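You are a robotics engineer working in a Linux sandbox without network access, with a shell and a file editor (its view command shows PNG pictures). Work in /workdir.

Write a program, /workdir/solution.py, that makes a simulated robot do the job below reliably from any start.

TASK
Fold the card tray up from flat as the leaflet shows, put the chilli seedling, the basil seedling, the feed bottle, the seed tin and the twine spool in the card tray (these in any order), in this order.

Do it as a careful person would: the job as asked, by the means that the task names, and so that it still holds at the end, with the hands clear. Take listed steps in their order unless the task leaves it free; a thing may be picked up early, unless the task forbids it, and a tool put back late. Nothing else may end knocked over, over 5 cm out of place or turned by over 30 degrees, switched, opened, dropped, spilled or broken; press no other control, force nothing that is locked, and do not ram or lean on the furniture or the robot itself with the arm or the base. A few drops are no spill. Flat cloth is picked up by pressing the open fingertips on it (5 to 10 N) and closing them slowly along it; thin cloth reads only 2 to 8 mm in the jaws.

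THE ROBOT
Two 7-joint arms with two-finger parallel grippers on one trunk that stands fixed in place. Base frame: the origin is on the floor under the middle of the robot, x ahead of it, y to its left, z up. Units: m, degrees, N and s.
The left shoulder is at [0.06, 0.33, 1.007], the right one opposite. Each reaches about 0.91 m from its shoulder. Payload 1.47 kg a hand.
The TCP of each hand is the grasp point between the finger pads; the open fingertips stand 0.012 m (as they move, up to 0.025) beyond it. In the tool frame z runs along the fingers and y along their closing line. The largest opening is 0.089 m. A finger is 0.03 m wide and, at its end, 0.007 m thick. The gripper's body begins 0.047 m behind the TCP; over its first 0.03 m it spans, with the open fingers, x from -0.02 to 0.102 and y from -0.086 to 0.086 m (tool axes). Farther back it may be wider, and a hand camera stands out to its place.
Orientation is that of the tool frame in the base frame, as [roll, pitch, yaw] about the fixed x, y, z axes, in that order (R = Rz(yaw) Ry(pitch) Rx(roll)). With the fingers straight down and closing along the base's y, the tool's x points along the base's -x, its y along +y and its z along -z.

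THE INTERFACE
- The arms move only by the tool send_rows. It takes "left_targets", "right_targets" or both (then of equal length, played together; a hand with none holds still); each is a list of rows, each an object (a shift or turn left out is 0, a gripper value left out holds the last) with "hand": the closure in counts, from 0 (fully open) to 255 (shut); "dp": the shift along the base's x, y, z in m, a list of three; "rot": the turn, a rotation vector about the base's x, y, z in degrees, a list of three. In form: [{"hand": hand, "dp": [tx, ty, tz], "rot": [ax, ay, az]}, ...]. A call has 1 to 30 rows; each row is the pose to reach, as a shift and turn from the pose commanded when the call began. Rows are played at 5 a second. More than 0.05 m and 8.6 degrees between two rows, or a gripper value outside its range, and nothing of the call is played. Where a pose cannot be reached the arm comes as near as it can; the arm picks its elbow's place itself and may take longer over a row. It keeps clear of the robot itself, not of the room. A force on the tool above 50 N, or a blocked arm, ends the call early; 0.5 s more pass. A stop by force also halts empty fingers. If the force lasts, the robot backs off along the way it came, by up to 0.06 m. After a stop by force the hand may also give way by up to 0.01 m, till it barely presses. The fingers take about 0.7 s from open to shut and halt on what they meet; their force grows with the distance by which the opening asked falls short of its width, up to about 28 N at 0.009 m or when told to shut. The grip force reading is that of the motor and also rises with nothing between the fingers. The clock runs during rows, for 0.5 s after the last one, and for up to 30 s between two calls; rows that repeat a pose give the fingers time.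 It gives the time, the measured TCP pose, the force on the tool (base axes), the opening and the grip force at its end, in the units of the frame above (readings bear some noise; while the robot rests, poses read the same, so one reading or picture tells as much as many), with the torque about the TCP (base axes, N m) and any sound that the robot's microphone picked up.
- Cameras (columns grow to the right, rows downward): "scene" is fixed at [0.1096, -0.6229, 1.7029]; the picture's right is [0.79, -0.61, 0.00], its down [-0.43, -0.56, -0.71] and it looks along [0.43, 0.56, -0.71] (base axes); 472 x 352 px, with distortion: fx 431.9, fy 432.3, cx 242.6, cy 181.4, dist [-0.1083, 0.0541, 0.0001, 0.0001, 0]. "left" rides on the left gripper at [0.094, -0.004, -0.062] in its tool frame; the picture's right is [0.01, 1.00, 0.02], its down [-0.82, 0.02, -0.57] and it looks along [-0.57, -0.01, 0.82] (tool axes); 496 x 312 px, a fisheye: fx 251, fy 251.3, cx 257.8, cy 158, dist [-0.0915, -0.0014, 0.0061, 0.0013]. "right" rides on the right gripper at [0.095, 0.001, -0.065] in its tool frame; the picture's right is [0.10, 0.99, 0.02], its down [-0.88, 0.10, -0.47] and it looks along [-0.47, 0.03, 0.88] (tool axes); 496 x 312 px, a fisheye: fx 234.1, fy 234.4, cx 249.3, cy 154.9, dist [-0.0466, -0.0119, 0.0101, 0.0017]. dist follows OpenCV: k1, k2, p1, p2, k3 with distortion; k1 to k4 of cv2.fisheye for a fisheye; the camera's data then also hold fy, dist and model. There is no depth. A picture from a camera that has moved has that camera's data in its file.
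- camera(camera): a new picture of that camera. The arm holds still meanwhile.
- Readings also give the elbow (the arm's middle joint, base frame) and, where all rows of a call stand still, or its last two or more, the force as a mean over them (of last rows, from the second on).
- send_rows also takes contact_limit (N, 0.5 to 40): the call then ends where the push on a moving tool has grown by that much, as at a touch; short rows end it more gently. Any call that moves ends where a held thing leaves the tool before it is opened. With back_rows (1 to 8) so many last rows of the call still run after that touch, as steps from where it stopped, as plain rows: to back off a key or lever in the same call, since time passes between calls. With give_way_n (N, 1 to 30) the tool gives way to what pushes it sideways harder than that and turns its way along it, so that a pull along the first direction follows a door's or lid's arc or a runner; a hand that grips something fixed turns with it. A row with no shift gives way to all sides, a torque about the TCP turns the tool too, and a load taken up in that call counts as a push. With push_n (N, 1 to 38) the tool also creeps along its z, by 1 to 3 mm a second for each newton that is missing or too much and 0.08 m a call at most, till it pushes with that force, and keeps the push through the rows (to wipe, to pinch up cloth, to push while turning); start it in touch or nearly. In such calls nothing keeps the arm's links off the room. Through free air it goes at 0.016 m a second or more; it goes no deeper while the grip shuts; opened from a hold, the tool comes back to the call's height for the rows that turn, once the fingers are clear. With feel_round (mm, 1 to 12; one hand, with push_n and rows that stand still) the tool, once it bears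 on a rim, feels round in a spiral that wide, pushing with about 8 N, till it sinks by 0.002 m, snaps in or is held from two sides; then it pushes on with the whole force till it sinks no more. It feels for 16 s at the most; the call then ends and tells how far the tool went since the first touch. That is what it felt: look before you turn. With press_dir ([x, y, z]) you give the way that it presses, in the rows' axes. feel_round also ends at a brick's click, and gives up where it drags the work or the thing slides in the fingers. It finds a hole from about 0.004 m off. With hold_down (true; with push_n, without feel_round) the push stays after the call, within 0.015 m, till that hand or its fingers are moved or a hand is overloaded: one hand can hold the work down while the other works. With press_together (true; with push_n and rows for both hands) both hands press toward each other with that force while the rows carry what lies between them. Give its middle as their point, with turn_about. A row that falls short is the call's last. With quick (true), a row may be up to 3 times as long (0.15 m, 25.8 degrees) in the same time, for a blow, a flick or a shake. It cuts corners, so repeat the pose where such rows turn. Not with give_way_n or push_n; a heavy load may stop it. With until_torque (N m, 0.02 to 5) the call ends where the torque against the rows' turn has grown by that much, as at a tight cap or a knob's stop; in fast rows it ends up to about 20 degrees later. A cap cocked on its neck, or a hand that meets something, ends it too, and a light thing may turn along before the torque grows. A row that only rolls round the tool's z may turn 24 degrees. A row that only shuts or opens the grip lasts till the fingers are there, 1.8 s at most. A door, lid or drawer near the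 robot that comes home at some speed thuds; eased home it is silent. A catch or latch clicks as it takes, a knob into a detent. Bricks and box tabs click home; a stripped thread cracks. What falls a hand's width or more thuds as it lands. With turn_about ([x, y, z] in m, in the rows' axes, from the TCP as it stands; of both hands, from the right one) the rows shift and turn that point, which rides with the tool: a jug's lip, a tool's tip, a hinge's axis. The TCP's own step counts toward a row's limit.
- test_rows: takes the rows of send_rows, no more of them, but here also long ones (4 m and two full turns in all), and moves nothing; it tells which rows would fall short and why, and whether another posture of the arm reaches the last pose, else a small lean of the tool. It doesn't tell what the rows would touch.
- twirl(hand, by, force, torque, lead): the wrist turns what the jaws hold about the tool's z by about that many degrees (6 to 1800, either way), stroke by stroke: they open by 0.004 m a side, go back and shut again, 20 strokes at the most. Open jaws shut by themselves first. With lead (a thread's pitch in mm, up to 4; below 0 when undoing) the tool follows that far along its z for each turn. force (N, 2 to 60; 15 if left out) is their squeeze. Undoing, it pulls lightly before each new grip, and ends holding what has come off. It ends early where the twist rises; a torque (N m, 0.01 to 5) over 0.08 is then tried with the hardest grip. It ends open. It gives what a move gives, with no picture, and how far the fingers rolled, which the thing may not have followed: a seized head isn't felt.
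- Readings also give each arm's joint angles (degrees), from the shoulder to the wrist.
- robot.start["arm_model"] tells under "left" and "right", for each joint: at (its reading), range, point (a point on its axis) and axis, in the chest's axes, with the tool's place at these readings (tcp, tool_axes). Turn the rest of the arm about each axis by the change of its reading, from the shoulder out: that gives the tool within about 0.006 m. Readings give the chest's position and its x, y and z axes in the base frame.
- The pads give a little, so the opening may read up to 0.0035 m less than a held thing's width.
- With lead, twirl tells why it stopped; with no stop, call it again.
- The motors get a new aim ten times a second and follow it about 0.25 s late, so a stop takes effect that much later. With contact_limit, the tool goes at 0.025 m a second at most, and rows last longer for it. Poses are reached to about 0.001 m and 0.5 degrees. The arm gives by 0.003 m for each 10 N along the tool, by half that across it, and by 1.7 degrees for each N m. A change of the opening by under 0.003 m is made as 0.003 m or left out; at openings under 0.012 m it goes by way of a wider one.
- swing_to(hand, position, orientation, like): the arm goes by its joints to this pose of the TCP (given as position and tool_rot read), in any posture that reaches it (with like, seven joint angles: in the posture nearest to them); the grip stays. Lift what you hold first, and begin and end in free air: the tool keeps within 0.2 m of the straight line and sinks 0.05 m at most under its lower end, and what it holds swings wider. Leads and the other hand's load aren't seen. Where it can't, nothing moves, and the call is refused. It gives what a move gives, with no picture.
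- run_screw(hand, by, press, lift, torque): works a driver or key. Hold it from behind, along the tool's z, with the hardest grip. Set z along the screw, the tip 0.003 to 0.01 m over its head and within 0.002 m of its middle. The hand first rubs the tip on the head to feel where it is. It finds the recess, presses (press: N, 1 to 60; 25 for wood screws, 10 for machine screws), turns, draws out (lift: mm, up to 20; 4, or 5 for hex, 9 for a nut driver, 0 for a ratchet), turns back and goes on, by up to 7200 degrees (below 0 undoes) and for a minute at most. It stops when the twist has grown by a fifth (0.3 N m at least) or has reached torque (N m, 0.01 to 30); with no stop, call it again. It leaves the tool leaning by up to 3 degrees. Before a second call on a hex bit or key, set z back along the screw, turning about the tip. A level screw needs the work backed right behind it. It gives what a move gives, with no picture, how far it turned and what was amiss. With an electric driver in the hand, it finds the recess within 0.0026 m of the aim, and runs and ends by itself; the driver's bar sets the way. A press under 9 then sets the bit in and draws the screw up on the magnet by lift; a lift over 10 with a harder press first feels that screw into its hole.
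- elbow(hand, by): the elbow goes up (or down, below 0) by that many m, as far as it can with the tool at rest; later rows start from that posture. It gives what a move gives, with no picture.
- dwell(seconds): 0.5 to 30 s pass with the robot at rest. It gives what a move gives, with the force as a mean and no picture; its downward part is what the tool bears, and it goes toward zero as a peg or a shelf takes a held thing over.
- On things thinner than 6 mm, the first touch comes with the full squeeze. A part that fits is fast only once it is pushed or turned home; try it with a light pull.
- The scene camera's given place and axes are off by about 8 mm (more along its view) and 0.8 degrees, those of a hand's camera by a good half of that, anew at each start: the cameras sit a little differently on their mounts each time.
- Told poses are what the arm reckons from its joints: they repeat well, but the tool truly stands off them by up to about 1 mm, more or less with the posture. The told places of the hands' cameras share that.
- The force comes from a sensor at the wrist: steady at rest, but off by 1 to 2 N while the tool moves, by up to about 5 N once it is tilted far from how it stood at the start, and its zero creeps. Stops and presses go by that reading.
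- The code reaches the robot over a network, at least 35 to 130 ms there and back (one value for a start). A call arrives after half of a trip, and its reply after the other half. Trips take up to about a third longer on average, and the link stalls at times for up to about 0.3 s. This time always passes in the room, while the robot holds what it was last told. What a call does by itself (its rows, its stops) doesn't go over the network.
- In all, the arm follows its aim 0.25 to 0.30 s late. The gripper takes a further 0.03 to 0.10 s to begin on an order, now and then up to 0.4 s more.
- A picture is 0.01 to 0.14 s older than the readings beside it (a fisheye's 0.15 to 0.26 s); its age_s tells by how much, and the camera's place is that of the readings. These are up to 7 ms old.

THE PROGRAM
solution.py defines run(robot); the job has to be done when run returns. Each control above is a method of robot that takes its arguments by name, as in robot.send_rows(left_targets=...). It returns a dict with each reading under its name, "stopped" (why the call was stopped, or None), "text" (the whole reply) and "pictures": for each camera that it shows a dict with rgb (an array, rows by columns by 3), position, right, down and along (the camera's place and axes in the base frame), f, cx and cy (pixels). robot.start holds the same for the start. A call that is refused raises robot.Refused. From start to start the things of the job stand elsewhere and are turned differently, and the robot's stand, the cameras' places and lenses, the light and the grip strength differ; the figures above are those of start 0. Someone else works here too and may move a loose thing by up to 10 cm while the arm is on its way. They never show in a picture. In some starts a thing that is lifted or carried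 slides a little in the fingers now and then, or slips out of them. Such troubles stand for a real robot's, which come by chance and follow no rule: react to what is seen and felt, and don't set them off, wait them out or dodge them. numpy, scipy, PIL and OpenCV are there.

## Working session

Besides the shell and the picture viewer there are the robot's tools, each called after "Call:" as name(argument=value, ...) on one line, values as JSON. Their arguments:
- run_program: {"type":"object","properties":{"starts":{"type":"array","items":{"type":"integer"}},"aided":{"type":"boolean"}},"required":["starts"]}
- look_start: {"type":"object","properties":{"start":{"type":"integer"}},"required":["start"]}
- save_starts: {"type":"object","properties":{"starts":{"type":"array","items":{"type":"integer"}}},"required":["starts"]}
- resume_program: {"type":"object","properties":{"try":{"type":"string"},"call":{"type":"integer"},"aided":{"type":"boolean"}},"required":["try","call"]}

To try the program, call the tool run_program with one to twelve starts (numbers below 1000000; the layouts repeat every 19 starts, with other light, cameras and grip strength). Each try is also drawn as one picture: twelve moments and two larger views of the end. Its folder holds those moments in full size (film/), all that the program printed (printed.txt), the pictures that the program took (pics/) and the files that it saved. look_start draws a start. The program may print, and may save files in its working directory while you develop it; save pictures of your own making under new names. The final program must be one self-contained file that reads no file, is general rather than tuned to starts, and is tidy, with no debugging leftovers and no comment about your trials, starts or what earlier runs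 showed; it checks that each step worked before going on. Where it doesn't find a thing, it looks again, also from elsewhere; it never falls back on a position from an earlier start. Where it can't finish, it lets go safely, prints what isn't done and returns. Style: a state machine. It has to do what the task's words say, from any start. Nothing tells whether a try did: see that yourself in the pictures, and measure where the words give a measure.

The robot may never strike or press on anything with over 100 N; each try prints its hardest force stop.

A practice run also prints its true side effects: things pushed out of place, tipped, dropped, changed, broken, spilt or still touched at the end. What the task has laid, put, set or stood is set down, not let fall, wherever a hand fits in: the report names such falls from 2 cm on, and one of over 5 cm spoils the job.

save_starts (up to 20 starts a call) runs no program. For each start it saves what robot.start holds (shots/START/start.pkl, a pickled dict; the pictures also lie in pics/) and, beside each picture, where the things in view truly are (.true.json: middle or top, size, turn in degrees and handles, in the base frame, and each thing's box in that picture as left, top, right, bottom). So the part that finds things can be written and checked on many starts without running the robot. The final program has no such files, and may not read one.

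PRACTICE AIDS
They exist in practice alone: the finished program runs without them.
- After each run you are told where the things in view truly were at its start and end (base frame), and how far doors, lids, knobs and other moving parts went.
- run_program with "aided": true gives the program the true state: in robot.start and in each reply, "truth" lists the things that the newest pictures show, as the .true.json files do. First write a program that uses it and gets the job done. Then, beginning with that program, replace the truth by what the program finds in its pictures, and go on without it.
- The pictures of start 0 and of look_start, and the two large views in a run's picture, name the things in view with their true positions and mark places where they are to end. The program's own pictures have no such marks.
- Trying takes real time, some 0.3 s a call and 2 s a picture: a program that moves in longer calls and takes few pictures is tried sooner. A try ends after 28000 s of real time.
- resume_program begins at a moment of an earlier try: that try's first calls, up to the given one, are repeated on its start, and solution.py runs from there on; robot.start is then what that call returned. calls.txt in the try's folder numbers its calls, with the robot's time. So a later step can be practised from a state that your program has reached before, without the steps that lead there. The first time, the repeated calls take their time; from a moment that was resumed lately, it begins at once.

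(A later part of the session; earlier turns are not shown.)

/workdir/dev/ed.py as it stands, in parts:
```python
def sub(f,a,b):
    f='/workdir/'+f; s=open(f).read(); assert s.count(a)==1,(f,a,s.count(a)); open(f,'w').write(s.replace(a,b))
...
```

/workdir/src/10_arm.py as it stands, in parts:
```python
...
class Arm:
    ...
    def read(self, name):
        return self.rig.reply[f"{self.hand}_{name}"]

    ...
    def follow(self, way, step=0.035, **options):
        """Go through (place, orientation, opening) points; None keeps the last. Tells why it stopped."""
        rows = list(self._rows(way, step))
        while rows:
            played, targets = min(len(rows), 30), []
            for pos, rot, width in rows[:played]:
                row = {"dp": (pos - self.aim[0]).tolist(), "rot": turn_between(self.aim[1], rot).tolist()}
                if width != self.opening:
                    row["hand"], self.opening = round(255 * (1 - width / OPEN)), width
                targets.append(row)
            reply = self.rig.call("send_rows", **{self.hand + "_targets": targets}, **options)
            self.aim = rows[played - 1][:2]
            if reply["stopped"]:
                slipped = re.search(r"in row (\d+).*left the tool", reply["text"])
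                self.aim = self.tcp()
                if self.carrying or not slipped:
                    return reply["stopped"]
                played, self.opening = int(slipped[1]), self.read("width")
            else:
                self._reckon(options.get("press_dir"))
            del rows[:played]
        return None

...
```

```bash
cd /workdir && cat src/60_pack.py src/70_job.py
```

```text
# ---------------------------------------------------------------- packing

class Packer:
    """Moves the things with the right hand."""

    def __init__(self, rig, eyes, tray):
        self.arm, self.eyes, self.tray = rig.right, eyes, tray

    @staticmethod
    def orientation(azimuth):
        """The wrist leans a little away from the camera, which lifts the camera and lengthens the reach."""
        rot = upright(azimuth)
        return leaning(rot, -rot[:, 0], 12)

    def obstacles(self, things):
        """The things and the tray's walls as upright posts: x, y, top and radius."""
        tray = self.tray
        w, l, h = tray.measures()
        corners = np.array([(-w, -l + 0.008), (w, -l + 0.008), (w, l - 0.008), (-w, l - 0.008)])
        rim = np.linspace(corners, np.roll(corners, -1, 0), 25).reshape(-1, 2)
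        return np.array([[*tray.at(x, y, h + CARD), 0.002] for x, y in rim]
                        + [[*(t.top + (t.kind.height - t.kind.top) * Z), t.kind.width / 2] for t in things])

    @staticmethod
    def room(tip, azimuth, width, posts):
        """The least gap between the posts and the hand's fingers, knuckles, links and camera."""
        x, y, depth = ((posts[:, :3] - tip) @ upright(azimuth)).T
        gaps = []
        for back, front, side, bottom in ((-0.023, 0.015, width / 2 + 0.011, 0), (-0.03, 0.012, width / 2 + 0.025, 0.042),
                                          (-0.04, 0.007, width / 2 + 0.05, 0.06), (0, 0.11, 0.05, 0.074)):
            level = np.hypot(x - x.clip(back, front), y - y.clip(-side, side)) - posts[:, 3]
            gaps.append(np.maximum(level, bottom + depth).min())
        return min(gaps)

    def best_pose(self, tip, width, azimuths, others):
        """The gap that the roomiest reachable azimuth leaves round the hand, and that azimuth."""
        posts = self.obstacles(others)
        ranked = sorted(((min(self.room(tip, a, width, posts), 0.015) - abs(a) * 1e-5, a) for a in azimuths), reverse=True)
        for gap, azimuth in ranked:
            if all(self.arm.model.reaches(tip + up * Z, self.orientation(azimuth), 0.005) for up in (0, 0.11)):
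                return gap, azimuth
        return -1.0, 0.0

    def grip_point(self, thing):
        base = np.clip(thing.top[2] - thing.kind.top, self.tray["z"], self.tray["z"] + BOARD)
        return np.r_[thing.top[:2], base + thing.kind.grip_height]

    def grasp(self, thing, things):
        return self.best_pose(self.grip_point(thing), thing.kind.width + 0.016, range(-90, 91, 10),
                              [other for other in things if apart(other.top, thing.top) > 0.015])

    def carrying_height(self, kind):
        return self.tray["z"] + 0.105 + kind.grip_height

    def has_hold(self):
        return self.arm.read("finger_force") > 0.8 and self.arm.read("width") > 0.022

    def release(self, kind):
        self.arm.carrying = False
        self.arm.go(width=kind.width + 0.008, step=0.005)
        self.arm.go(np.r_[self.arm.aimed_tip()[:2], self.tray["z"] + 0.12], step=0.015)

    def pick(self, thing, things):
        """Check from just above that the thing is still there, close on it gently and lift it."""
        arm, kind = self.arm, thing.kind
        gap, azimuth = self.grasp(thing, things)
        if gap < -0.004:
            raise Trouble(f"there is no way to grip the {kind.name}")
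        hover = np.r_[thing.top[:2], self.tray["z"] + 0.108]
        arm.travel(hover, self.orientation(azimuth), kind.width + 0.016, hover[2] + 0.02)
        thing = find_again(self.eyes.snap(arm), thing)
        if thing is None:
            raise Trouble(f"the {kind.name} is no longer where it was")
        arm.go(np.r_[thing.top[:2], hover[2] - 0.005])
        arm.go(self.grip_point(thing), step=0.005, contact_limit=3)
        if arm.tip()[2] > self.grip_point(thing)[2] + 0.004:
            raise Trouble(f"the fingers met something on their way down to the {kind.name}")
        arm.go(width=kind.width + 0.003, step=0.005)
        while arm.read("finger_force") < kind.grip and arm.opening > 0.024:
            arm.follow([(None, None, arm.opening - 0.0034), (None, None, None)])
            if arm.read("finger_force") >= kind.grip:
                arm.rig.call("dwell", seconds=0.5)
        arm.carrying = self.has_hold()
        if arm.carrying and not arm.shift(0.02 * Z, step=0.005):
            arm.go(np.r_[arm.aimed_tip()[:2], self.carrying_height(kind)], step=0.015)
        if not self.has_hold():
            self.release(kind)
            raise Trouble(f"the {kind.name} is not in the jaws")
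        return thing

    def free_place(self, kind, things):
        """Where and how to set a thing down.

        Tall things go toward the left end and back corners are filled first, so that the wrist leans over
        low things or none. The middle comes last.
        """
        tray, own_end = self.tray, 1 if kind.height > 0.06 else -1
        w, l, _ = tray.measures()
        corners = [[(side * (w - 0.033), end * max(0.047, l - 0.06))] for end in (own_end, -own_end) for side in (1, -1)]
        anywhere = itertools.product(np.linspace(0.03 - w, w - 0.03, 5), np.linspace(0.04 - l, l - 0.04, 9))
        for places in (*corners, [(0, 0.003)], anywhere):
            tips = [tray.at(x, y, CARD + kind.grip_height) for x, y in places]
            options = [(*self.best_pose(tip, kind.width + 0.008, tray["yaw"] + np.arange(-75, 91, 15), things), tip)
                       for tip in tips if all(apart(tip, thing.top) > 0.043 for thing in things)]
            gap, azimuth, tip = max(options, key=lambda option: option[0], default=(-1.0, 0.0, None))
            if gap > -0.003:
                return tip, self.orientation(azimuth)
        raise Trouble(f"there is no room in the tray for the {kind.name}")

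    def check_hold(self, kind):
        if not self.has_hold():
            self.release(kind)
            raise Trouble(f"the {kind.name} slipped out of the jaws")

    def carry(self, kind, tip, rot):
        """Bring the held thing over a place."""
        stopped = self.arm.go(np.r_[tip[:2], self.carrying_height(kind)], rot, step=0.02)
        self.check_hold(kind)
        if stopped:
            raise Trouble(f"the arm stopped with the {kind.name} in hand")

    def set_down(self, kind, tip):
        """Lower the held thing until it stands, and let go."""
        arm = self.arm
        for depth, step in ((-0.022, 0.004), (0.007, 0.002)):
            for _ in range(4):
                before = arm.tip()[2]
                stopped = arm.go(tip - depth * Z, step=step, contact_limit=1.5)
                if not (stopped and self.has_hold() and tip[2] + 0.004 < arm.tip()[2] < before - 0.002):
                    break
            if arm.tip()[2] > tip[2] - depth + 0.024:
                self.check_hold(kind)
                arm.go(np.r_[tip[:2], self.carrying_height(kind)], step=0.015)
                raise Trouble(f"something is in the way of the {kind.name}")
        arm.relax()
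        self.release(kind)

    def put_back(self, thing, things):
        self.carry(thing.kind, self.grip_point(thing), self.orientation(self.grasp(thing, things)[1]))
        self.set_down(thing.kind, self.grip_point(thing))


# ---------------------------------------------------------------- the state machine

# Working places for the tray's middle: how far behind the mat's front edge, and how far from the nearest thing.
WALLS_PLACE, RIGHT_END_PLACE, PACKING_PLACE = (0.14, 0.28), (0.14, 0.355), (0.1, 0.195)


class State(enum.Enum):
    FIND_BLANK = "finding the blank"
    MEASURE = "measuring the blank"
    FIND_TRAY = "finding the tray again"
    FIND_THINGS = "finding the things"
    SLIDE = "sliding the tray into reach"
    SWIVEL = "turning the tray square"
    HOLD = "holding the tray down"
    LIFT_WALL = "lifting a long wall"
    CREASE_WALL = "creasing a long wall"
    FOLD_EAR = "folding an ear in"
    SQUARE_WALL = "setting a long wall upright"
    LIFT_FLAP = "lifting an inner wall"
    RAISE_END = "raising an end wall"
    ROLL_END = "rolling an inner wall in"
    LOCK_END = "pressing the tabs home"
    PICK = "picking a thing up"
    PUT = "putting a thing in the tray"
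    DONE = "done"


# These come again for one step after another, so their tries are counted afresh for each.
PREPARATIONS = (State.FIND_TRAY, State.SLIDE, State.SWIVEL, State.HOLD)
MOST_TRIES = 6


def end_shapes(end, outers, bends):
    """Crease angles of an end, from its outer wall's angle and the whole bend of the two creases beyond."""
    return [{("outer", end): outer, ("top", end): min(bend, 10 + bend / 2, 88), ("inner", end): bend - min(bend, 10 + bend / 2, 88)}
            for outer in outers for bend in bends]


class Job:
    """Each state is a method that does one step, looks at what came of it and returns the next state with its arguments."""

    def __init__(self, robot):
        self.rig, self.tray = Rig(robot), Tray(table=0.74)
        self.eyes, self.folder = Eyes(self.rig), Folder(self.rig, self.tray)
        self.packer = Packer(self.rig, self.eyes, self.tray)
        self.mat_edge, self.mat_yaw, self.nearest_thing = None, 0.0, 0.0
        self.locked, self.place = set(), None
        self.things, self.placed, self.in_hand = [], [], None
        self.visits = collections.Counter()

    def run(self, step=(State.FIND_BLANK,)):
        while step[0] is not State.DONE and self.visits[step] < MOST_TRIES:
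            if step[0] not in PREPARATIONS:
                self.visits = collections.Counter({key: n for key, n in self.visits.items() if key[0] not in PREPARATIONS})
            self.visits[step] += 1
            try:
                step = getattr(self, step[0].name.lower())(*step[1:])
            except (Trouble, self.rig.robot.Refused) as trouble:
                print(f"While {step[0].value}: {trouble}")
                step = self.recover(step)
        self.finish(step[0])

    def recover(self, step):
        """Get the hands out of the way and choose the state that looks afresh."""
        self.hands_clear()
        if step[0] in (State.FIND_BLANK, State.MEASURE):
            return (State.FIND_BLANK,)
        if step[0] in (State.FIND_THINGS, State.PICK):
            return State.FIND_THINGS, len(self.placed)
        return (State.FIND_TRAY,)

    def hands_clear(self):
        for arm in (self.rig.left, self.rig.right):
            if arm.read("width") > arm.opening + 0.0015 and not arm.carrying:
                arm.go(width=arm.read("width") + 0.02)
        for arm in sorted((self.rig.left, self.rig.right), key=lambda arm: arm.force()[2]):
            self.folder.stand_back(arm.end)

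    def finish(self, state):
        if self.rig.right.carrying:
            with contextlib.suppress(Trouble):
                self.packer.put_back(self.in_hand, self.things)
        self.hands_clear()
        if state is State.DONE:
            print("The tray is folded and all five things stand in it.")
            return
        print(f"Gave up while {state.value}.")
        if len(self.locked) < 2:
            print("Not done: the tray is not fully folded.")
        for kind in KINDS:
            missing = kind.count - sum(thing.kind is kind for thing in self.packed())
            if missing:
                print(f"Not done: {missing} x {kind.name} not seen standing in the tray.")

    # ---- what comes next

    def rolled(self, end):
        return self.tray["outer", end] > 78 and self.tray["top", end] + self.tray["inner", end] > 150

    def ajar(self, end):
        return bool(self.tray["outer", end] > 15 and not self.rolled(end))

    def next_fold(self):
        """The first step of the leaflet that the tray still lacks."""
        tray = self.tray
        for side in BOTH:
            if max(tray["ear", side, end] for end in BOTH) < 45 and tray["wall", side] < 66:
                return State.LIFT_WALL if tray["wall", side] < 24 else State.CREASE_WALL, side
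        for end, side in itertools.product((1, -1), BOTH):
            if tray["ear", side, end] < 70:
                return State.FOLD_EAR, side, end
        end = 1 if -1 in self.locked else -1
        if self.rolled(end):
            return State.LOCK_END, end
        for side in BOTH:
            if self.visits[State.SQUARE_WALL, side, end] < self.visits[State.ROLL_END, end] + (end < 0):
                return State.SQUARE_WALL, side, end
        if self.ajar(end):
            return State.ROLL_END, end
        return State.LIFT_FLAP if tray["top", end] < 10 else State.RAISE_END, end

    def next_step(self):
        """The next fold or pick, or first what it needs: the tray in the right place and a hand holding it."""
        if len(self.locked) == 2:
            return self.misplaced(PACKING_PLACE) or (State.PUT if self.rig.right.carrying else State.FIND_THINGS, len(self.placed))
        step = self.next_fold()
        holder, side = (-1, step[1]) if step[0] in (State.LIFT_WALL, State.CREASE_WALL) else (-step[-1], 0)
        place = WALLS_PLACE if holder < 0 or step[0] in (State.FOLD_EAR, State.SQUARE_WALL) else RIGHT_END_PLACE
        return self.misplaced(place) or (step if self.folder.holds(holder, side) else (State.HOLD, holder, side))

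    def way_to(self, place):
        """The shift that brings the right hand's hold on the tray to where it belongs at a working place."""
        depth, gap = place
        ahead, left, _ = turn(Z, self.mat_yaw).T
        goal = self.mat_edge + depth * ahead + (self.nearest_thing + gap) * left
        goal += ahead * np.clip(0.43 - goal[0], 0, 0.035)
        return (goal - self.folder.hold_place() * left - self.tray.at(0, -self.folder.hold_place())) * [1, 1, 0]

    def misplaced(self, place):
        """The step that the tray needs to lie at a working place; once it has been there, it may drift a little."""
        tray, settled = self.tray, place == self.place
        if np.linalg.norm(self.way_to(place)) > (0.028 if settled else 0.014 + 0.003 * self.visits[State.SLIDE, place]):
            return State.SLIDE, place
        askew = 14 if settled or tray["wall", -1] > 10 else 5 + 1.5 * self.visits[State.SWIVEL,]
        if abs(tray["yaw"] - self.mat_yaw) > askew and tray["outer", 1] + tray["top", 1] < 10:
            return (State.SWIVEL,)
        self.place = place
        return None

    def packed(self):
        w, l, _ = self.tray.measures()
        return [thing for thing in self.things if (np.abs(self.tray.local(thing.top)[:2]) < [w, l]).all()]

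    # ---- looking

    def observe(self, end, azimuth, offset=0.12):
        """Look at the tray from over one end, and bring its place and the creases there up to date."""
        tray, before = self.tray, dict(self.tray.values)
        choices = [[{("wall", side): a} for a in range(0, 121, 3)] for side in BOTH]
        if end not in self.locked:
            if self.visits[State.LIFT_FLAP, end]:
                choices.append(end_shapes(end, range(0, 91, 10), (0, 6, 11, 16, 22, 30, 45, *range(60, 181, 20))))
            choices += [[{("ear", side, end): a} for a in range(-60, 151, 5)]
                        for side in BOTH if tray["outer", end] < 20 and tray["wall", side] > 60]
        for retry, (azimuth, height) in enumerate(((azimuth, 0.18), (20, 0.25), (70, 0.3))):
            whole = retry or not offset
            view = self.eyes.look(self.rig.arm(end), tray.at(0, end * offset), self.mat_yaw + end * azimuth, height)
            if whole:
                search_tray(view, tray, 0.14, range(-30, 31, 5))
            for reaches in ((10, 5), (4, 3)):
                fit_tray([view], tray, self.unknowns(end, whole), reaches=reaches)
                for shapes in choices:
                    choose_shape([view], tray, shapes)
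                if self.ajar(end) and not whole:
                    tray["y"] = before["y"]
            if fit_tray([view], tray, self.unknowns(end, whole), reaches=(8,) * self.ajar(end) + (4, 3)) > 0.7:
                return
            tray.values.update(before)
        raise Trouble("the tray does not look as it should")

    def unknowns(self, end, whole):
        """What a view from over an end can tell. An end wall that stands ajar hides where the floor ends."""
        creases = tuple((crease, each) for each in BOTH if self.ajar(each) for crease in ("outer", "top", "inner"))
        return (PLACE if whole or not self.ajar(end) else ("x", "yaw")) + creases

    def find_blank(self):
        tray, left = self.tray, self.rig.left
        if self.visits[State.FIND_BLANK,] == 1:
            left.swing(np.array([0.45, 0.28, 1.04]), upright(90))
            self.rig.right.swing(np.array([0.42, -0.25, 1.0]), upright(-90))
        for x, y, azimuth in ((0.45, 0.22, 90), (0.55, 0.2, 0), (0.45, 0.05, 60), (0.45, 0.38, 30)):
            tray.values.update(Tray(tray["z"]).values, x=x + 0.05, y=y)
            view = self.eyes.look(left, np.array([x, y, tray["z"]]), azimuth, 0.3)
            if (search_tray(view, tray, 0.3, range(-84, 91, 6), (0.95, 1.05)) > 0.25
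                    and fit_tray([view], tray, PLACE + SIZE, [view.mount], (14, 8, 4, 3)) > 0.7):
                return (State.MEASURE,)
            view.mount[:] = 0
        raise Trouble("the blank is not to be seen")

    def measure(self):
        """Feel the table's height, then fit the blank's size and both cameras' mounts to views from all round."""
        tray, views = self.tray, []
        tray["z"] = self.folder.land(self.rig.left, tray.at(), upright(45), tolerance=0.025)
        for end in (1, -1):
            self.folder.stand_back(-end)
            looks = [(0.1, -80, 0.2), (0.08, 0, 0.15), (0.1, 90, 0.18)] + [(-0.03, 90, 0.3), (0, 0, 0.28)] * (end > 0)
            views += [self.eyes.look(self.rig.arm(end), tray.at() + end * y * Y, end * azimuth, height)
                      for y, azimuth, height in looks]
        if fit_tray(views, tray, PLACE + SIZE, list(self.eyes.mounts.values()), (18, 12, 8, 4, 3)) < 0.85:
            raise Trouble("the views of the blank do not agree")
        self.mat_edge, self.mat_yaw = find_mat(views[3:5], tray)
        return State.FIND_THINGS, None

    def find_tray(self):
        self.hands_clear()
        for end in (1, -1)[:1 if self.locked else 2]:
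            self.observe(end, 0, offset=0.06 * (end not in self.locked))
            self.folder.stand_back(end)
        return self.next_step()

    def look_round(self, centre):
        ahead = turn(Z, self.mat_yaw)[:, 0]
        return [self.eyes.look(self.rig.right, centre + x * ahead, self.mat_yaw + azimuth, 0.21)
                for x, azimuth in ((0.05, -90), (0, 0), (-0.05, 90))]

    def where_placed(self):
        return [thing._replace(top=self.tray.at(*thing.top)) for thing in self.placed]

    def find_things(self, _count):
        """See that what was set into the tray stands there, and look for the rest."""
        ahead, left, _ = turn(Z, self.mat_yaw).T
        self.folder.stand_back(1)
        self.things, beside = [], self.mat_edge + 0.18 * ahead - 0.28 * left
        if self.visits[State.PICK, 0]:
            views = self.look_round(self.tray.at())
            if fit_tray(views, self.tray, PLACE) < 0.6:
                return (State.FIND_TRAY,)
            self.things = distinct([thing for thing in self.where_placed() if stands_in_tray(views, self.tray, thing)]
                                   + find_things(views, self.tray.at(), 0.16))
        for shift in (0, 0.12 * left, -0.12 * left, 0.12 * ahead):
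            if len(self.things) < 5:
                self.things = distinct(self.things + find_things(self.look_round(beside + shift), beside + shift, 0.24))
        if len(self.packed()) == 5:
            return (State.DONE,)
        if len(self.packed()) == len(self.things):
            raise Trouble("not all five things are to be seen")
        if len(self.locked) == 2:
            return State.PICK, len(self.placed)
        self.nearest_thing = max((thing.top - self.mat_edge) @ left for thing in self.things)
        return self.next_step()

    # ---- laying the tray out

    def slide(self, place):
        self.folder.stand_back(-1)
        self.folder.slide(self.way_to(place))
        self.observe(1, 20, offset=0)
        return self.next_step()

    def swivel(self):
        self.folder.stand_back(1)
        self.folder.swivel(self.mat_yaw - self.tray["yaw"])
        self.folder.stand_back(-1)
        self.observe(1, 20, offset=0)
        return self.next_step()

    def hold(self, end, side):
        if abs(self.tray.local(self.rig.arm(-end).tip())[1]) < 0.1:
            self.folder.stand_back(-end)
        self.folder.hold(end, side)
        self.observe(-end, 90)
        return self.next_step()

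    # ---- folding

    def lift_wall(self, side):
        self.folder.lift_wall(side, 14 if self.visits[State.LIFT_WALL, side] % 2 else 15.5)
        self.tray["wall", side] = 36
        self.observe(1, 90)
        return self.next_step()

    def crease_wall(self, side):
        self.folder.crease_wall(side, 160, 5 * self.visits[State.CREASE_WALL, side])
        self.tray.values.update({("wall", side): 81, ("ear", side, -1): -35, ("ear", side, 1): -35})
        self.observe(1, 90)
        return self.next_step()

    def fold_ear(self, side, end):
        self.folder.crease_ear(side, end, self.visits[State.FOLD_EAR, side, end])
        self.tray["ear", side, end] = 90
        self.observe(end, 90)
        return self.next_step()

    def square_wall(self, side, end):
        self.folder.square_wall(side, end)
        self.tray["wall", side] = 90
        self.observe(end, 0, offset=0.14)
        return self.next_step()

    def lift_flap(self, end):
        self.folder.lift_flap(end, 9 + self.visits[State.LIFT_FLAP, end])
        self.tray["top", end] = 15
        self.observe(end, 0, offset=0.14)
        return self.next_step()

    def raise_end(self, end):
        self.folder.raise_end(end)
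        self.tray["outer", end] = 40
        self.observe(end, 0, offset=0.14)
        return self.next_step()

    def roll_end(self, end):
        self.folder.roll_end(end)
        self.tray.values.update(end_shapes(end, [90], [180])[0])
        self.observe(end, 0, offset=0.14)
        return self.next_step()

    def lock_end(self, end):
        self.folder.lock_end(end)
        self.observe(end, 0, offset=0.14)
        if self.rolled(end) and (self.rig.clicks or self.visits[State.LOCK_END, end] > 2):
            self.tray.values.update(end_shapes(end, [90], [180])[0])
            self.locked.add(end)
            self.rig.clicks = 0
        return self.next_step()

    # ---- packing

    def pick(self, count):
        waiting = [thing for thing in self.things if all(thing is not other for other in self.packed())]
        thing = max(waiting, key=lambda thing: min(self.packer.grasp(thing, self.things)[0], 0.004) - 0.006 * (thing.kind is BOTTLE))
        self.in_hand = self.packer.pick(thing, self.things)
        return State.PUT, count

    def put(self, count):
        """Carry the thing over a free place, see that the tray is still under it, and set it down."""
        tray, thing = self.tray, self.in_hand
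        tip, rot = self.packer.free_place(thing.kind, self.packed() + self.where_placed() * (len(self.things) < 5))
        self.packer.carry(thing.kind, tip, rot)
        if fit_tray([self.eyes.snap(self.rig.right)], copy.deepcopy(tray), PLACE, reaches=(6, 3)) < 0.5:
            raise Trouble("the tray is no longer where it was")
        self.packer.set_down(thing.kind, tip)
        self.placed.append(thing._replace(top=tray.local(tip + thing.top - self.packer.grip_point(thing)), match=1))
        return State.FIND_THINGS, count + 1


def run(robot):
    Job(robot).run()
```

```bash
cd /workdir && cat src/30_view.py src/35_things.py src/40_eyes.py
```

```text
# ---------------------------------------------------------------- pictures

CARD_WARMTH = 0.5  # by how much log(red / blue) of the card exceeds that of the grey table
MAP_STEP = 0.004


def box(xs, ys, zs):
    return np.array([[x, y, z] for x in xs for y in ys for z in zs])


def hand_boxes(width):
    """The two fingers, the gripper with its camera and the wrist, as boxes in the tool frame."""
    tip, parts = tip_length(width), []
    for side in BOTH:
        parts.append(box((-0.016, 0.016), side * (width / 2 + np.array([-0.001, 0.012])), (tip - 0.045, tip + 0.001)))
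        parts.append(box((-0.021, 0.021), side * (width / 2 + np.array([-0.004, 0.04])), (-0.09, tip - 0.04)))
    return parts + [box((-0.045, 0.045), (-0.06, 0.06), (-0.33, -0.047)), box((0, 0.125), (-0.05, 0.05), (-0.11, -0.047))]


class View:
    """A picture of a hand's camera. The mount holds that camera's shift (m) and turn (rad) on its bracket."""

    def __init__(self, picture, mount):
        self.picture, self.mount = picture, mount
        self.rgb = picture["rgb"].astype(np.float32)
        self.logs = np.log(cv2.GaussianBlur(self.rgb, (0, 0), 0.7) + 6)
        self.shape = self.rgb.shape[:2]
        rows, columns = np.indices(self.shape)
        self.clear = (np.hypot(columns - picture["cx"], rows - picture["cy"]) < 0.47 * self.shape[1]).astype(np.uint8)
        self.clear[:2] = self.clear[-2:] = 0
        self.exposure = math.log(self.rgb[self.clear > 0].mean() + 6)

    def eye(self):
        return self.picture["position"] + self.mount[:3] @ self.axes()

    def axes(self):
        return np.array([self.picture[name] for name in ("right", "down", "along")])

    def project(self, points):
        """Column and row of points in the base frame."""
        c, k = self.picture, self.picture["dist"]
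        seen = (points - self.eye()) @ self.axes().T
        seen = seen + np.cross(self.mount[3:], seen)
        off = np.hypot(seen[..., 0], seen[..., 1]) + 1e-9
        angle = np.minimum(np.arctan2(off, seen[..., 2]), 1.5)
        if c.get("model") == "fisheye":
            radius = angle * np.polyval([*k[::-1], 1], angle ** 2)
        else:
            radius = np.minimum(np.tan(angle), 1.3)
            radius = radius * np.polyval([k[4], k[1], k[0], 1], radius ** 2)
        return seen[..., :2] * (radius / off)[..., None] * [c["f"], c["fy"]] + [c["cx"], c["cy"]]

    def draw(self, shapes):
        """The pixels that some flat outlines cover."""
        return np.minimum(self.paint(shapes), 1)

    def paint(self, shapes):
        """For each pixel, the number of the last outline that covers it."""
        numbers = np.zeros(self.shape, np.uint8)
        for number, corners in enumerate(shapes, 1):
            points = np.concatenate(np.linspace(corners, np.roll(corners, -1, 0), 6, endpoint=False, axis=1))
            cv2.fillPoly(numbers, [np.round(self.project(points) * 16).astype(np.int32)], number, shift=4)
        return numbers

    def hide(self, corners):
        """Leave out the pixels behind a box."""
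        if ((corners - self.eye()) @ self.axes()[2]).max() > 0:
            hull = cv2.convexHull(np.round(self.project(corners)).astype(np.int32))
            cv2.fillConvexPoly(self.clear, hull, 0)
            cv2.polylines(self.clear, [hull], True, 0, 12)

    def card(self, tray):
        """The pixels that show the tray."""
        return (self.draw(tray.faces(self.eye())) & self.clear) > 0

    def card_warmth(self, tray):
        """The warmth that the card has in this picture."""
        warmth = (self.logs[..., 0] - self.logs[..., 2])[self.card(tray)]
        return np.percentile(warmth, 55) if len(warmth) > 300 else CARD_WARMTH


def sample(image, pixels):
    pixels = pixels.astype(np.float32)
    return cv2.remap(image.astype(np.float32, copy=False), pixels[..., 0], pixels[..., 1], cv2.INTER_LINEAR)


def level_grid(centre, reach, step):
    """Points of a level square: rows along x, columns along y."""
    offsets = np.arange(-round(reach / step), round(reach / step) + 1) * step
    return centre + offsets[:, None, None] * X + offsets[None, :, None] * Y


def search_tray(view, tray, reach, turns, scales=(1.0,)):
    """Move the tray to where its outline suits the warm colours in a view best; gives the match, up to 1."""
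    half = round(0.3 / MAP_STEP)
    grid = level_grid(tray.at(), reach + half * MAP_STEP, MAP_STEP)
    pixels, eye = view.project(grid), view.eye()
    clear = (sample(view.clear, pixels) > 0.99).astype(np.float32)
    logs = sample(view.logs, pixels)
    if clear.sum() < 1000:
        return 0.0
    logs -= np.median(logs[clear > 0], axis=0)
    warm = (logs[..., 0] - logs[..., 2] + 0.5 * np.minimum(logs[..., 1] + 0.3, 0)).clip(-0.6, 0.6) * clear
    start, best = dict(tray.values), (0.0, {})

    def summed(image, template):
        return cv2.matchTemplate(image, template, cv2.TM_CCORR)

    for by, scale in itertools.product(turns, scales):
        trial = {"yaw": start["yaw"] + by, **{key: start[key] * scale for key in SIZE}}
        tray.values.update(trial)
        inside = np.zeros((2 * half + 1, 2 * half + 1), np.float32)
        for face in tray.faces(eye):
            cast = eye + (face - eye) * ((tray["z"] - eye[2]) / (face[:, 2] - eye[2]))[:, None] - tray.at()
            cv2.fillPoly(inside, [np.round(cast[:, 1::-1] / MAP_STEP + half).astype(np.int32)], 1)
        around = cv2.dilate(inside, np.ones((11, 11))) - inside
        inside -= 0.9 * cv2.erode(inside, np.ones((11, 11)))
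        n_in, n_out = summed(clear, inside) + 1, summed(clear, around) + 1
        mean_in, mean_out = summed(warm, inside) / n_in, summed(warm, around) / n_out
        spread = np.sqrt(np.maximum(summed(warm ** 2, inside) / n_in - mean_in ** 2, 0))
        match = (mean_in - mean_out - spread) / CARD_WARMTH * np.minimum(1, np.minimum(n_in, n_out) / (0.35 * around.sum()))
        row, column = np.unravel_index(match.argmax(), match.shape)
        if match[row, column] > best[0]:
            best = match[row, column], dict(zip("xy", grid[row + half, column + half]), **trial)
    tray.values.update({**start, **best[1]})
    return best[0]


def find_edges(view, tray, reach):
    """Where the card ends near the tray's outline, within some pixels.

    Gives the outline's points (as weights on the faces' corners), their normals in the picture,
    the pixels found, and how many points were looked at.
    """
    faces = tray.faces(view.eye())
    corners, mask = np.concatenate(faces), view.draw(faces)
    pairs = [(first + i, first + (i + 1) % len(face))
             for first, face in zip(np.cumsum([0] + [len(f) for f in faces]), faces) for i in range(len(face))]
    weights, tangents, one = [], [], np.eye(len(corners))
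    for i, j in pairs:
        length = np.linalg.norm(corners[j] - corners[i])
        for part in np.arange(0.005, length - 0.004, 0.004) / length:
            weights.append(one[i] * (1 - part) + one[j] * part)
            tangents.append((corners[j] - corners[i]) * 0.001 / length)
    weights = np.array(weights)
    pixels = view.project(weights @ corners)
    normals = (view.project(weights @ corners + tangents) - pixels)[:, ::-1] * [1, -1]
    normals /= np.linalg.norm(normals, axis=1, keepdims=True) + 1e-9

    def across(image, offsets):
        return sample(image, pixels[:, None] + normals[:, None] * np.array(offsets)[:, None])

    normals *= np.where(across(mask, [2.5]) > 0.5, -1, 1)
    offsets = np.arange(-reach - 3, reach + 3.1, 0.5)
    looked = ((across(mask, [2.5, 4, 6]).max(1) < 0.1) & (across(mask, [-2, -4]).min(1) > 0.9)
              & (across(view.clear, offsets).min(1) > 0.99))
    warmth = view.card_warmth(tray)
    colours = across(view.rgb, offsets)
    card = colours[..., 0] - math.exp(warmth - CARD_WARMTH) * colours[..., 2]
    fall = -ndimage.gaussian_filter1d(card, 2, axis=1, order=1)
    k, rows = fall[:, 6:-6].argmax(1) + 6, np.arange(len(fall))
    before, peak, after = (fall[rows, k + d] for d in (-1, 0, 1))
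    found = offsets[k] + 0.25 * (after - before) / np.maximum(2 * peak - before - after, 1e-3)
    logs = np.log(colours + 6)
    inner, outer = ((logs[..., 0] - logs[..., 2] - warmth)[rows, k + d] for d in (-6, 6))
    good = looked & (peak >= np.maximum(before, after)) & (inner > -0.25) & (inner - outer > 0.18)
    return weights[good], normals[good], (pixels + normals * found[:, None])[good], looked.sum()


def fit_tray(views, tray, free, mounts=(), reaches=(10, 5, 3)):
    """Fit some of the tray's values, and cameras' mounts, to its outline; gives the share of it that fits."""
    spreads = np.array([0.02 if key in ("x", "y", "z") + SIZE else 10.0 for key in free]
                       + ([0.004] * 3 + [0.008] * 3) * len(mounts))
    expected = np.r_[[tray[key] for key in free], np.zeros(6 * len(mounts))]
    guess = (np.concatenate([[tray[key] for key in free], *mounts]) - expected) / spreads

    def misses(scaled, edges):
        values = expected + scaled * spreads
        tray.values.update(zip(free, values))
        for mount, part in zip(mounts, values[len(free):].reshape(-1, 6)):
            mount[:] = part
        return np.concatenate([((view.project(weights @ np.concatenate(tray.faces(view.eye()))) - found) * normals).sum(1)
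                               for view, (weights, normals, found, _) in zip(views, edges)])

    for reach in reaches:
        edges = [find_edges(view, tray, reach) for view in views]
        for _ in range(2):
            miss = misses(guess, edges)
            jac = np.column_stack([(misses(guess + nudge, edges) - miss) * 1e3 for nudge in np.eye(len(guess)) / 1e3])
            move = np.zeros(len(guess))
            for width in (1, 0.5, 0.25, 0.2, 0.2):
                trust = jac.T / (1 + ((miss + jac @ move) / (width * reach)) ** 2)
                move = -np.linalg.solve(trust @ jac + 2 * np.eye(len(guess)), trust @ miss + 2 * guess)
            guess = guess + move
    return (np.abs(misses(guess, edges)) < 1.5).sum() / max(40, sum(found[3] for found in edges))


def choose_shape(views, tray, shapes):
    """Give the tray those of some sets of crease angles that suit the card's colour and edges best."""
    scores = np.zeros(len(shapes))
    for view in views:
        eye = view.eye()
        card = np.clip((view.logs[..., 0] - view.logs[..., 2] - view.card_warmth(tray)) / 0.15 + 1.5, -1, 1) * view.clear
        edges = []
        for order in ((0, 1), (1, 0)):
            slope = cv2.dilate((cv2.Sobel(view.logs, cv2.CV_32F, *order) ** 2).sum(2) / 64, np.ones((3, 3)))
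            edges.append((slope / (slope + 0.04 ** 2) - 0.45) * view.clear)
        for i, shape in enumerate(shapes):
            tray.values.update(shape)
            numbers = view.paint(sorted(tray.faces(eye), key=lambda face: (
                face[:, 2].max() > tray["z"] + 0.01, -np.linalg.norm(face.mean(0) - eye))))
            drawn = edges[0][1:][numbers[1:] != numbers[:-1]].sum() + edges[1][:, 1:][numbers[:, 1:] != numbers[:, :-1]].sum()
            scores[i] += card[numbers > 0].sum() + 8 * drawn
    tray.values.update(shapes[scores.argmax()])


def find_mat(views, tray):
    """The middle of the front edge of the green mat under the blank, and the mat's turn."""
    grid = level_grid(tray.at(), 0.42, MAP_STEP)
    green, seen, card = (np.zeros(grid.shape[:2]) for _ in range(3))
    for view in views:
        pixels, tint = view.project(grid), view.logs @ np.float32([-0.7, 1, -0.3])
        clear = sample(view.clear, pixels) > 0.99
        green += clear * (sample(tint, pixels) - np.median(tint[view.card(tray)]))
        seen += clear
        card += sample(view.draw(tray.faces(view.eye())), pixels)
    green /= np.maximum(seen, 1)
    rim = ndimage.binary_dilation(card > 0.5, iterations=5) & (card < 0.5) & (seen > 0)
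    patches, _ = ndimage.label(ndimage.binary_opening(green > np.percentile(green[rim], 80) - 0.08, np.ones((4, 4))))
    points = grid[np.isin(patches, patches[rim]) & (patches > 0)]
    if not 0.02 < len(points) * MAP_STEP ** 2 < 0.2:
        raise Trouble("the mat is not to be seen")
    yaw = (cv2.minAreaRect(points[:, :2].astype(np.float32))[2] + 45) % 90 - 45
    local = points @ turn(Z, yaw)
    return turn(Z, yaw) @ [local[:, 0].min(), (local[:, 1].min() + local[:, 1].max()) / 2, tray["z"]], yaw


# ---------------------------------------------------------------- the things

BOARD = 0.008
FINE_STEP = 0.00125
TINTS = np.float32([[1 / 3, 1, -0.5], [1 / 3, 0, 1], [1 / 3, -1, -0.5]])
# Each kind's round top (height, radius, radius of a hole, colour as brightness, warmth and greenness), how many
# there are, their whole height and width, the squeeze that they need and the fingertips' height over their foot.
Kind = collections.namedtuple("Kind", "name top radius hole colour count height width grip grip_height")
TIN = Kind("seed tin", 0.041, 0.0195, 0, (0.57, 0.0, 0.0), 1, 0.044, 0.040, 8.0, 0.021)
BOTTLE = Kind("feed bottle", 0.077, 0.0103, 0, (0.1, -0.12, 0.42), 1, 0.08, 0.035, 8.0, 0.026)
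SEEDLING = Kind("seedling", 0.035, 0.018, 0, (-0.55, 0.35, 0.1), 2, 0.08, 0.038, 2.8, 0.018)
SPOOL = Kind("twine spool", 0.049, 0.0175, 0.0053, (0.0, 0.34, 0.0), 1, 0.052, 0.038, 8.0, 0.02)
KINDS = (TIN, BOTTLE, SEEDLING, SPOOL)
Thing = collections.namedtuple("Thing", "kind top radius match")


def top_matches(views, kind, grid, radii):
    """For each radius, how well each point of a level grid suits the middle of a thing's top."""
    edges, coloured = 0, 0
    for view in views:
        pixels = view.project(grid)
        logs, share = sample(view.logs, pixels), (sample(view.clear, pixels) > 0.99) / len(views)
        slope = (cv2.Sobel(logs, cv2.CV_32F, 0, 1) + 1j * cv2.Sobel(logs, cv2.CV_32F, 1, 0)) / 8
        edge = (slope ** 2).sum(2) / ((np.abs(slope) ** 2).sum(2) + 0.03 ** 2)
        edges = edges + share * np.array([edge, edge ** 2 / (np.abs(edge) + 1e-6)])
        unlike = ((logs - view.exposure) @ TINTS - kind.colour) / [0.35, 0.22, 0.2]
        coloured = coloured + share * np.exp(-0.5 * (unlike ** 2).sum(2))
    offsets = level_grid(np.zeros(3), 0.025, FINE_STEP) @ [1, 1j, 0]

    def roundness(radius):
        ring = np.maximum(0, 1 - np.abs(np.abs(offsets) - radius) / FINE_STEP)
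        kernels = [ring / ring.sum() * np.exp(order * 1j * np.angle(offsets)) for order in (2, 4)]
        return sum(cv2.filter2D(part(edge), -1, part(kernel))
                   for edge, kernel in zip(edges, kernels) for part in (np.real, np.imag)) / 2

    disc = np.abs(offsets) < 0.8 * kind.radius
    likeness = np.minimum(1, 2.5 * cv2.filter2D(coloured, -1, disc / disc.sum()))
    rims = np.array([roundness(radius) for radius in radii])
    return likeness * ((rims + roundness(kind.hole)) / 2 if kind.hole else rims)


def find_things(views, centre, reach):
    """The things that stand upright within reach of a place on the table."""
    grid, peaks = level_grid(centre, reach, FINE_STEP), []
    for kind in KINDS:
        heights, radii = np.arange(0.88 * kind.top, 1.1 * kind.top + BOARD, 0.003), kind.radius * np.linspace(0.87, 1.13, 6)
        matches = np.array([top_matches(views, kind, grid + z * Z, radii) for z in heights])
        best = matches.max((0, 1))
        for row, column in np.argwhere((best == ndimage.maximum_filter(best, 21)) & (best > 0.25)):
            z, r = np.unravel_index(matches[..., row, column].argmax(), matches.shape[:2])
            peaks.append(Thing(kind, grid[row, column] + heights[z] * Z, radii[r], best[row, column]))
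    return distinct(peaks)


def distinct(candidates):
    """The best matches: no two at one place, and no more of a kind than there are."""
    things = []
    for candidate in sorted(candidates, key=lambda thing: -thing.match):
        if (sum(thing.kind is candidate.kind for thing in things) < candidate.kind.count
                and all(apart(thing.top, candidate.top) > 0.028 for thing in things)):
            things.append(candidate)
    return things


def stands_in_tray(views, tray, thing):
    """Whether a thing stands upright where it was set. A pot is as brown as the card, so a seedling is told by its leaves."""
    if thing.kind is not SEEDLING:
        grids = [level_grid(thing.top + dz * Z, 0.04, FINE_STEP) for dz in (-0.003, 0, 0.003)]
        return max(top_matches(views, thing.kind, grid, [thing.radius])[0, 24:-24, 24:-24].max() for grid in grids) > 0.25
    crown, unlike = level_grid(thing.top + 0.028 * Z, 0.011, FINE_STEP), []
    for view in views:
        greenness = view.logs @ TINTS[:, 2]
        unlike.append(np.abs(sample(greenness, view.project(crown)) - np.median(greenness[view.card(tray)])))
    return (np.median(unlike, axis=0) > 0.07).mean() > 0.45


def find_again(view, thing):
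    """The thing as a close view shows it, or None where it no longer stands at its place."""
    grid = level_grid(thing.top, 0.06, FINE_STEP)
    matches = top_matches([view], thing.kind, grid, thing.radius * np.linspace(0.94, 1.06, 5)).max(0)
    matches[np.linalg.norm(grid - thing.top, axis=2) > 0.032] = 0
    best = np.unravel_index(matches.argmax(), matches.shape)
    if matches[best] > max(0.33, 0.6 * thing.match) and apart(grid[best], thing.top) < 0.008:
        return thing._replace(top=grid[best])
    return None


class Eyes:
    """Takes pictures with the hands' cameras."""

    def __init__(self, rig):
        self.rig = rig
        self.mounts = {hand: np.zeros(6) for hand in HANDS}

    def snap(self, arm):
        self.rig.call("dwell", seconds=0.5)
        view = View(self.rig.call("camera", camera=arm.hand)["pictures"][arm.hand], self.mounts[arm.hand])
        for each in (self.rig.left, self.rig.right):
            pos, rot = each.tcp()
            for corners in hand_boxes(each.read("width"))[:4 if each is arm else None]:
                view.hide(pos + corners @ rot.T)
        return view

    def look(self, arm, target, azimuth, height):
        """A picture of a place, with the open fingers some height above it and clear of the line of sight."""
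        rot = upright(azimuth)
        tip = target + height * Z + (0.4 * height - 0.06) * rot[:, 0]
        for _ in range(12):
            if arm.model.reaches(tip, rot):
                break
            tip = tip + 0.02 * unit((arm.model.shoulder - tip) * [1, 1, 0])
        arm.travel(tip, rot, OPEN, over=target[2] + 0.14)
        return self.snap(arm)
```

```bash
cd /workdir && cat dev/mk dev/j.py dev/x1.py dev/lg dev/LL dev/sv; ls runs | tail -20; nproc
```

```text
#!/bin/bash
cd /workdir; cat src/[0-8]*.py dev/dbg.py "$@" > solution.py; python3 -m py_compile solution.py
ITEMS=('chilli seedling','basil seedling','feed bottle','seed tin','twine spool')
def truekey(k):
    S={-1:'front',1:'back'}; E={-1:'right',1:'left'}
    if k[0]=='wall': return 'card tray %s wall'%S[k[1]]
    if k[0]=='ear': return 'card tray %s %s ear'%(E[k[2]],S[k[1]])
    return 'card tray %s %s'%(E[k[1]],{'outer':'outer wall','top':'wall top','inner':'inner wall'}[k[0]])
_last={}
def summary(j,name):
    t=j.tray; T=TR.get('card tray'); out=[]
    if name in('find_things','pick','put'):
        if name=='find_things':
            for th in j.things:
                e=min([apart(th.top,TR[n]['centre']) for n in ITEMS if n in TR and th.kind.name in n],default=0)
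                out.append('%s%.2f%s'%(th.kind.name[-3:],th.match,'/e%.0f'%(e*1e3) if e>0.0025 else ''))
        if name=='pick' and j.in_hand: out.append('%s w%.4f %.1fN'%(j.in_hand[0].name,j.rig.right.read('width'),j.rig.right.read('finger_force')))
        return ' '.join(out)
    if T: out.append('e%.1f,%.1f,%.1f'%(*((t.at()[:2]-T['centre'][:2])*1e3),t['yaw']-T['yaw']-90))
    if name=='measure': out.append('LWh %s %s mat %s %.0f'%(np.array([t[k] for k in SIZE]),T and T['size'][:2],j.mat_edge,j.mat_yaw))
    if name in('slide','swivel'): out.append('at %s %.0f'%(t.at()[:2],t['yaw']))
    for k,a in t.values.items():
        if isinstance(k,tuple):
            tv=TR.get(truekey(k),{}).get('now'); p=_last.get(k,(0,0))
            if abs(a-p[0])>4 or (tv is not None and abs(tv-(p[1] or 0))>6):
                out.append('%s=%.0f%s'%(''.join(w[0] for w in truekey(k).split()[2:]),a,'' if tv is None or abs(tv-a)<5 else '(%.0f)'%tv)); _last[k]=(a,tv)
    return ' '.join(out)+' s%.2f'%_share[0]
_share=[0]; _fit=fit_tray
def fit_tray(*a,**k):
    _share[0]=_fit(*a,**k); return _share[0]
def _wrap(name):
    f=getattr(Job,name)
    def g(self,*a):
        n0=NC[0]
        pickle.dump(dict(step=(name,a),tray={k:float(v) for k,v in self.tray.values.items()},mounts={k:v.tolist() for k,v in self.eyes.mounts.items()},
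            mat=(None if self.mat_edge is None else self.mat_edge.tolist(),float(self.mat_yaw),float(self.nearest_thing)),locked=self.locked,place=self.place,
            visits={(k[0].name,)+k[1:]:v for k,v in self.visits.items() if k[0] is not State.FIND_TRAY},placed=[(KINDS.index(t.kind),t.top.tolist(),float(t.radius)) for t in self.placed]),open('j%03d.pkl'%n0,'wb'))
        try: return f(self,*a)
        finally: log('[%d] %.0fs %s%s %s'%(n0,self.rig.reply['clock'],name,re.sub(r'<State.(\w+):.*>|[ ]',r'\1',str(a)),summary(self,name)))
    setattr(Job,name,g)
for _s in State:
    if _s is not State.DONE: _wrap(_s.name.lower())
def run(robot):
    try:
        if 'SAVED' not in globals():
            _note(robot.start); return Job(robot).run()
        n,S=SAVED; g=devrig(robot,n); j=Job(robot)
        for a,b in((j.rig.left,g.left),(j.rig.right,g.right)): a.aim,a.crept=b.aim,b.crept
        j.tray.values.update(S['tray']); j.locked=S['locked']; j.mat_edge,j.mat_yaw,j.nearest_thing=np.array(S['mat'][0]),*S['mat'][1:]
        for h in HANDS: j.eyes.mounts[h][:]=S['mounts'][h]
        j.place=S.get('place'); j.visits.update({(State[k[0]],)+k[1:]:v for k,v in S.get('visits',{}).items()}); j.placed=[Thing(KINDS[k],np.array(p),r,1) for k,p,r in S.get('placed',[])]
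        step=(State[S['step'][0].upper()],*S['step'][1]); j.visits[step]=max(0,j.visits[step]-1)
        if 'trial' in globals(): return trial(j)
        j.run((State[S['step'][0].upper()],*S['step'][1]))
    except Exception: log(traceback.format_exc())
def trial(j):
    f=j.folder; end=-1; arm=j.rig.arm(end); h=j.tray['height']
    def outer(u,z,lean,width): return f.lengthwise(end,u,z,lean,width)
    def inner(u,z,lean,width): return outer(u-width*cosd(lean),z-width*sind(lean),lean,width)
    def s(tag): log('[%d]'%NC[0],tag,'F',arm.force(),'w',arm.read('width'),'g',arm.read('finger_force'),' '.join(a for a in angles().split() if a[0]!='l'))
    for side in BOTH: f.square_wall(side,end)
    arm.travel(*outer(-0.115, 0.014, 40, 0.07), f.clearance()+0.03)
    arm.follow([outer(-0.06, 0.018, 40, 0.07), outer(-0.002, h - 0.015, 40, 0.07), outer(-0.002, h - 0.012, 40, 0.03)], step=0.008); s('up')
    for p in ((0.008,h+0.005,35,0.013),(0.007,h+0.005,15,0),(0.007,h+0.003,0,0),(0.008,h-0.005,0,0),(0.009,h-0.011,0,0),(0.010,h-0.002,10,0.012),(0.015,h-0.004,25,0.024)):
        arm.follow([inner(*p)],step=0.004); s(p)
    for p in (outer(-0.002,h-0.02,12,0.024),outer(-0.002,h-0.028,0,0.024)):
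        arm.follow([p],step=0.004); s('dn')
    arm.follow([outer(-0.002,z,0,width) for z,width in ((h-0.028,0.04),(0.011,0.04),(0.011,0.026),(0.016,0.01))],step=0.004)
    arm.go(width=0); s('sq')
    arm.follow([(None, None, 0.03), outer(-0.012, h + 0.03, 0, 0.03)], step=0.015); s('off')
#!/bin/bash
grep -v "stops so far: [0-9]*'\]" /workdir/runs/$1/log.txt | sed -E "s/; the commanded.*//; s/ z -?[0-9.]+ yaw/ yaw/; s/, 0\.7[0-9]*\] /] /" | cut -c1-${2:-190}
#!/bin/bash
cd /workdir; date +%H:%M; dev/lg $(basename $(ls -d runs/* | tail -1)) ${1:-170}
#!/usr/bin/env python3
import sys,pickle
S=pickle.load(open('/workdir/runs/%s/j%03d.pkl'%(sys.argv[1],int(sys.argv[2])),'rb'))
open('/workdir/dev/saved.py','w').write('SAVED=%r\n'%((int(sys.argv[2]),S),)); print(S['step'])
031_start8
032_start3
032_start6
032_start9
033_start0
033_start3
034_start0
035_start0
036_start0
036_start13
036_start16
036_start4
037_start0
038_start13
039_start13
040_start13
041_start13
042_start13
043_start13
044_start13
2
```

```bash
cd /workdir/dev && cat ed.py dbg.py && python3 - <<'E'
from ed import *
sub('../src/10_arm.py' if False else '10_arm.py',"played, self.opening = int(slipped[1]), self.read(\"width\")","played, self.opening = max(1, int(slipped[1]) - 1), self.read(\"width\")")
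E
grep -n "slipped" ../src/10_arm.py
```

```text
def sub(f,a,b):
    f='/workdir/'+f; s=open(f).read(); assert s.count(a)==1,(f,a,s.count(a)); open(f,'w').write(s.replace(a,b))
def between(f,a,b,new):
    f='/workdir/'+f; s=open(f).read(); i=s.index(a); j=s.index(b,i+1) if b else len(s); open(f,'w').write(s[:i]+new+s[j:])
ARM= {'arm_model': {'left': {'at': [50.56, -14.46, -23.06, 117.54, -5.78, 75.85, -150.41], 'range': [[-175.0, 175.0], [-116.0, 118.0], [-175.0, 175.0], [-3.0, 181.0], [-175.0, 175.0], [-95.0, 178.0], [-175.0, 175.0]], 'point': [[0.06, 0.33, 0.0], [0.06, 0.33, 0.0], [0.0135, 0.3865, 0.2837], [0.0591, 0.3635, 0.2958], [0.3682, 0.1971, 0.287], [0.3682, 0.1971, 0.287], [0.4344, 0.1595, 0.1901]], 'axis': [[0.0, 0.0, -1.0], [0.7723, 0.6353, 0.0], [0.1587, -0.1929, -0.9683], [0.4696, 0.8774, -0.0978], [-0.8435, 0.4786, 0.2439], [0.4935, 0.8698, -0.0002], [-0.0004, 0.0004, 1.0]], 'slides': [False, False, False, False, False, False, False], 'tcp': [0.4344, 0.1595, 0.0403], 'tool_axes': [[-1.0, -0.0003, -0.0004], [-0.0003, 1.0, -0.0004], [0.0004, -0.0004, -1.0]]}, 'right': {'at': [-30.99, 8.5, -9.66, 104.61, 1.54, 67.05, 138.81], 'range': [[-175.0, 175.0], [-116.0, 118.0], [-175.0, 175.0], [-3.0, 181.0], [-175.0, 175.0], [-95.0, 178.0], [-175.0, 175.0]], 'point': [[0.06, -0.33, 0.0], [0.06, -0.33, 0.0], [0.0971, -0.3523, 0.2898], [0.1365, -0.3862, 0.2821], [0.398, -0.612, 0.2197], [0.398, -0.612, 0.2197], [0.4552, -0.662, 0.1227]], 'axis': [[0.0, 0.0, 1.0], [0.5149, 0.8573, 0.0], [0.1267, -0.0761, 0.989], [0.6499, 0.7596, -0.0248], [0.6932, -0.6058, -0.3905], [0.658, 0.753, -0.0001], [-0.0005, 0.0003, -1.0]], 'slides': [False, False, False, False, False, False, False], 'tcp': [0.4551, -0.662, -0.0271], 'tool_axes': [[-1.0, -0.0008, 0.0005], [-0.0008, 1.0, 0.0003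], [-0.0005, 0.0003, -1.0]]}}, 'chest position': [-0.0, -0.0002, 1.0071]}
import pickle, traceback
np.set_printoptions(precision=4,suppress=True,linewidth=200)
_log=open('log.txt','w'); _full=open('full.txt','w'); TR={}; NC=[0]
def log(*a):
    s=' '.join(str(x) for x in a)+'\n'; _log.write(s); _log.flush(); _full.write('## '+s)
print=log
def _note(rep):
    for t in rep.get('truth') or []: TR[t['name']]=t
def angles():
    return ' '.join('%s=%.0f'%(''.join(w[0] for w in n.split()[2:]),t['now']) for n,t in sorted(TR.items()) if abs(t.get('now',0))>1.5)
def tinfo():
    t=TR.get('card tray',{}); return '%s %s %s t%s'%(angles(),t.get('centre'),t.get('yaw'),t.get('tilt'))
_call=Rig.call
def _dcall(self,control,**a):
    rep=_call(self,control,**a); _note(rep); NC[0]+=1
    extra=[l for l in rep['text'].split('\n') if not l.startswith(('left','right','chest','clock','stops so far'))]
    h='left' if 'left_targets' in a or a.get('hand')=='left' or a.get('camera')=='left' else 'right'
    r=self.reply
    _full.write('%d %s %s t=%s p%s F%s w%s g%s q%s | %s %s\n'%(NC[0],control,h,r['clock'],getattr(self,h).tip(),r[h+'_ft_force'],r[h+'_width'],r[h+'_finger_force'],np.round(r[h+'_joint angles']).astype(int),tinfo(),extra if control!='camera' else ''));_full.flush()
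    if control=='camera':
        pickle.dump({'pic':rep['pictures'][a['camera']],'cam':a['camera'],'truth':rep.get('truth'),'reply':{k:v for k,v in r.items() if k!='pictures'}},open('p%03d.pkl'%NC[0],'wb'))
    elif extra and 'as much as was asked' not in extra[0]: log('  [%d]'%NC[0],h,[e[:220] for e in extra])
    return rep
Rig.call=_dcall
def st(arm,tag=''):
    log('[%d]'%NC[0],tag,arm.hand[0],arm.tip(),'F',arm.force(),'w',arm.read('width'),'|',tinfo())
def devrig(robot,n0=0):
    NC[0]=n0
    if 'arm_model' not in robot.start: robot.start.update(ARM)
    if 'left_position' not in robot.start:
        robot.start.update(robot.dwell(seconds=0.5)); NC[0]+=1
    _note(robot.start); g=Rig(robot)
    for a in (g.left,g.right):
        if np.linalg.norm(a.force())>2: a.aim=(a.aim[0]-a.give(a.force()),a.aim[1]); a.crept=True
    return g
121:                slipped = re.search(r"in row (\d+).*left the tool", reply["text"])
123:                if self.carrying or not slipped:
125:                played, self.opening = int(slipped[1]), self.read("width")Traceback (most recent call last):
  File "<stdin>", line 2, in <module>
  File "/workdir/dev/ed.py", line 2, in sub
    f='/workdir/'+f; s=open(f).read(); assert s.count(a)==1,(f,a,s.count(a)); open(f,'w').write(s.replace(a,b))
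                       ~~~~^^^
FileNotFoundError: [Errno 2] No such file or directory: '/workdir/10_arm.py'
```

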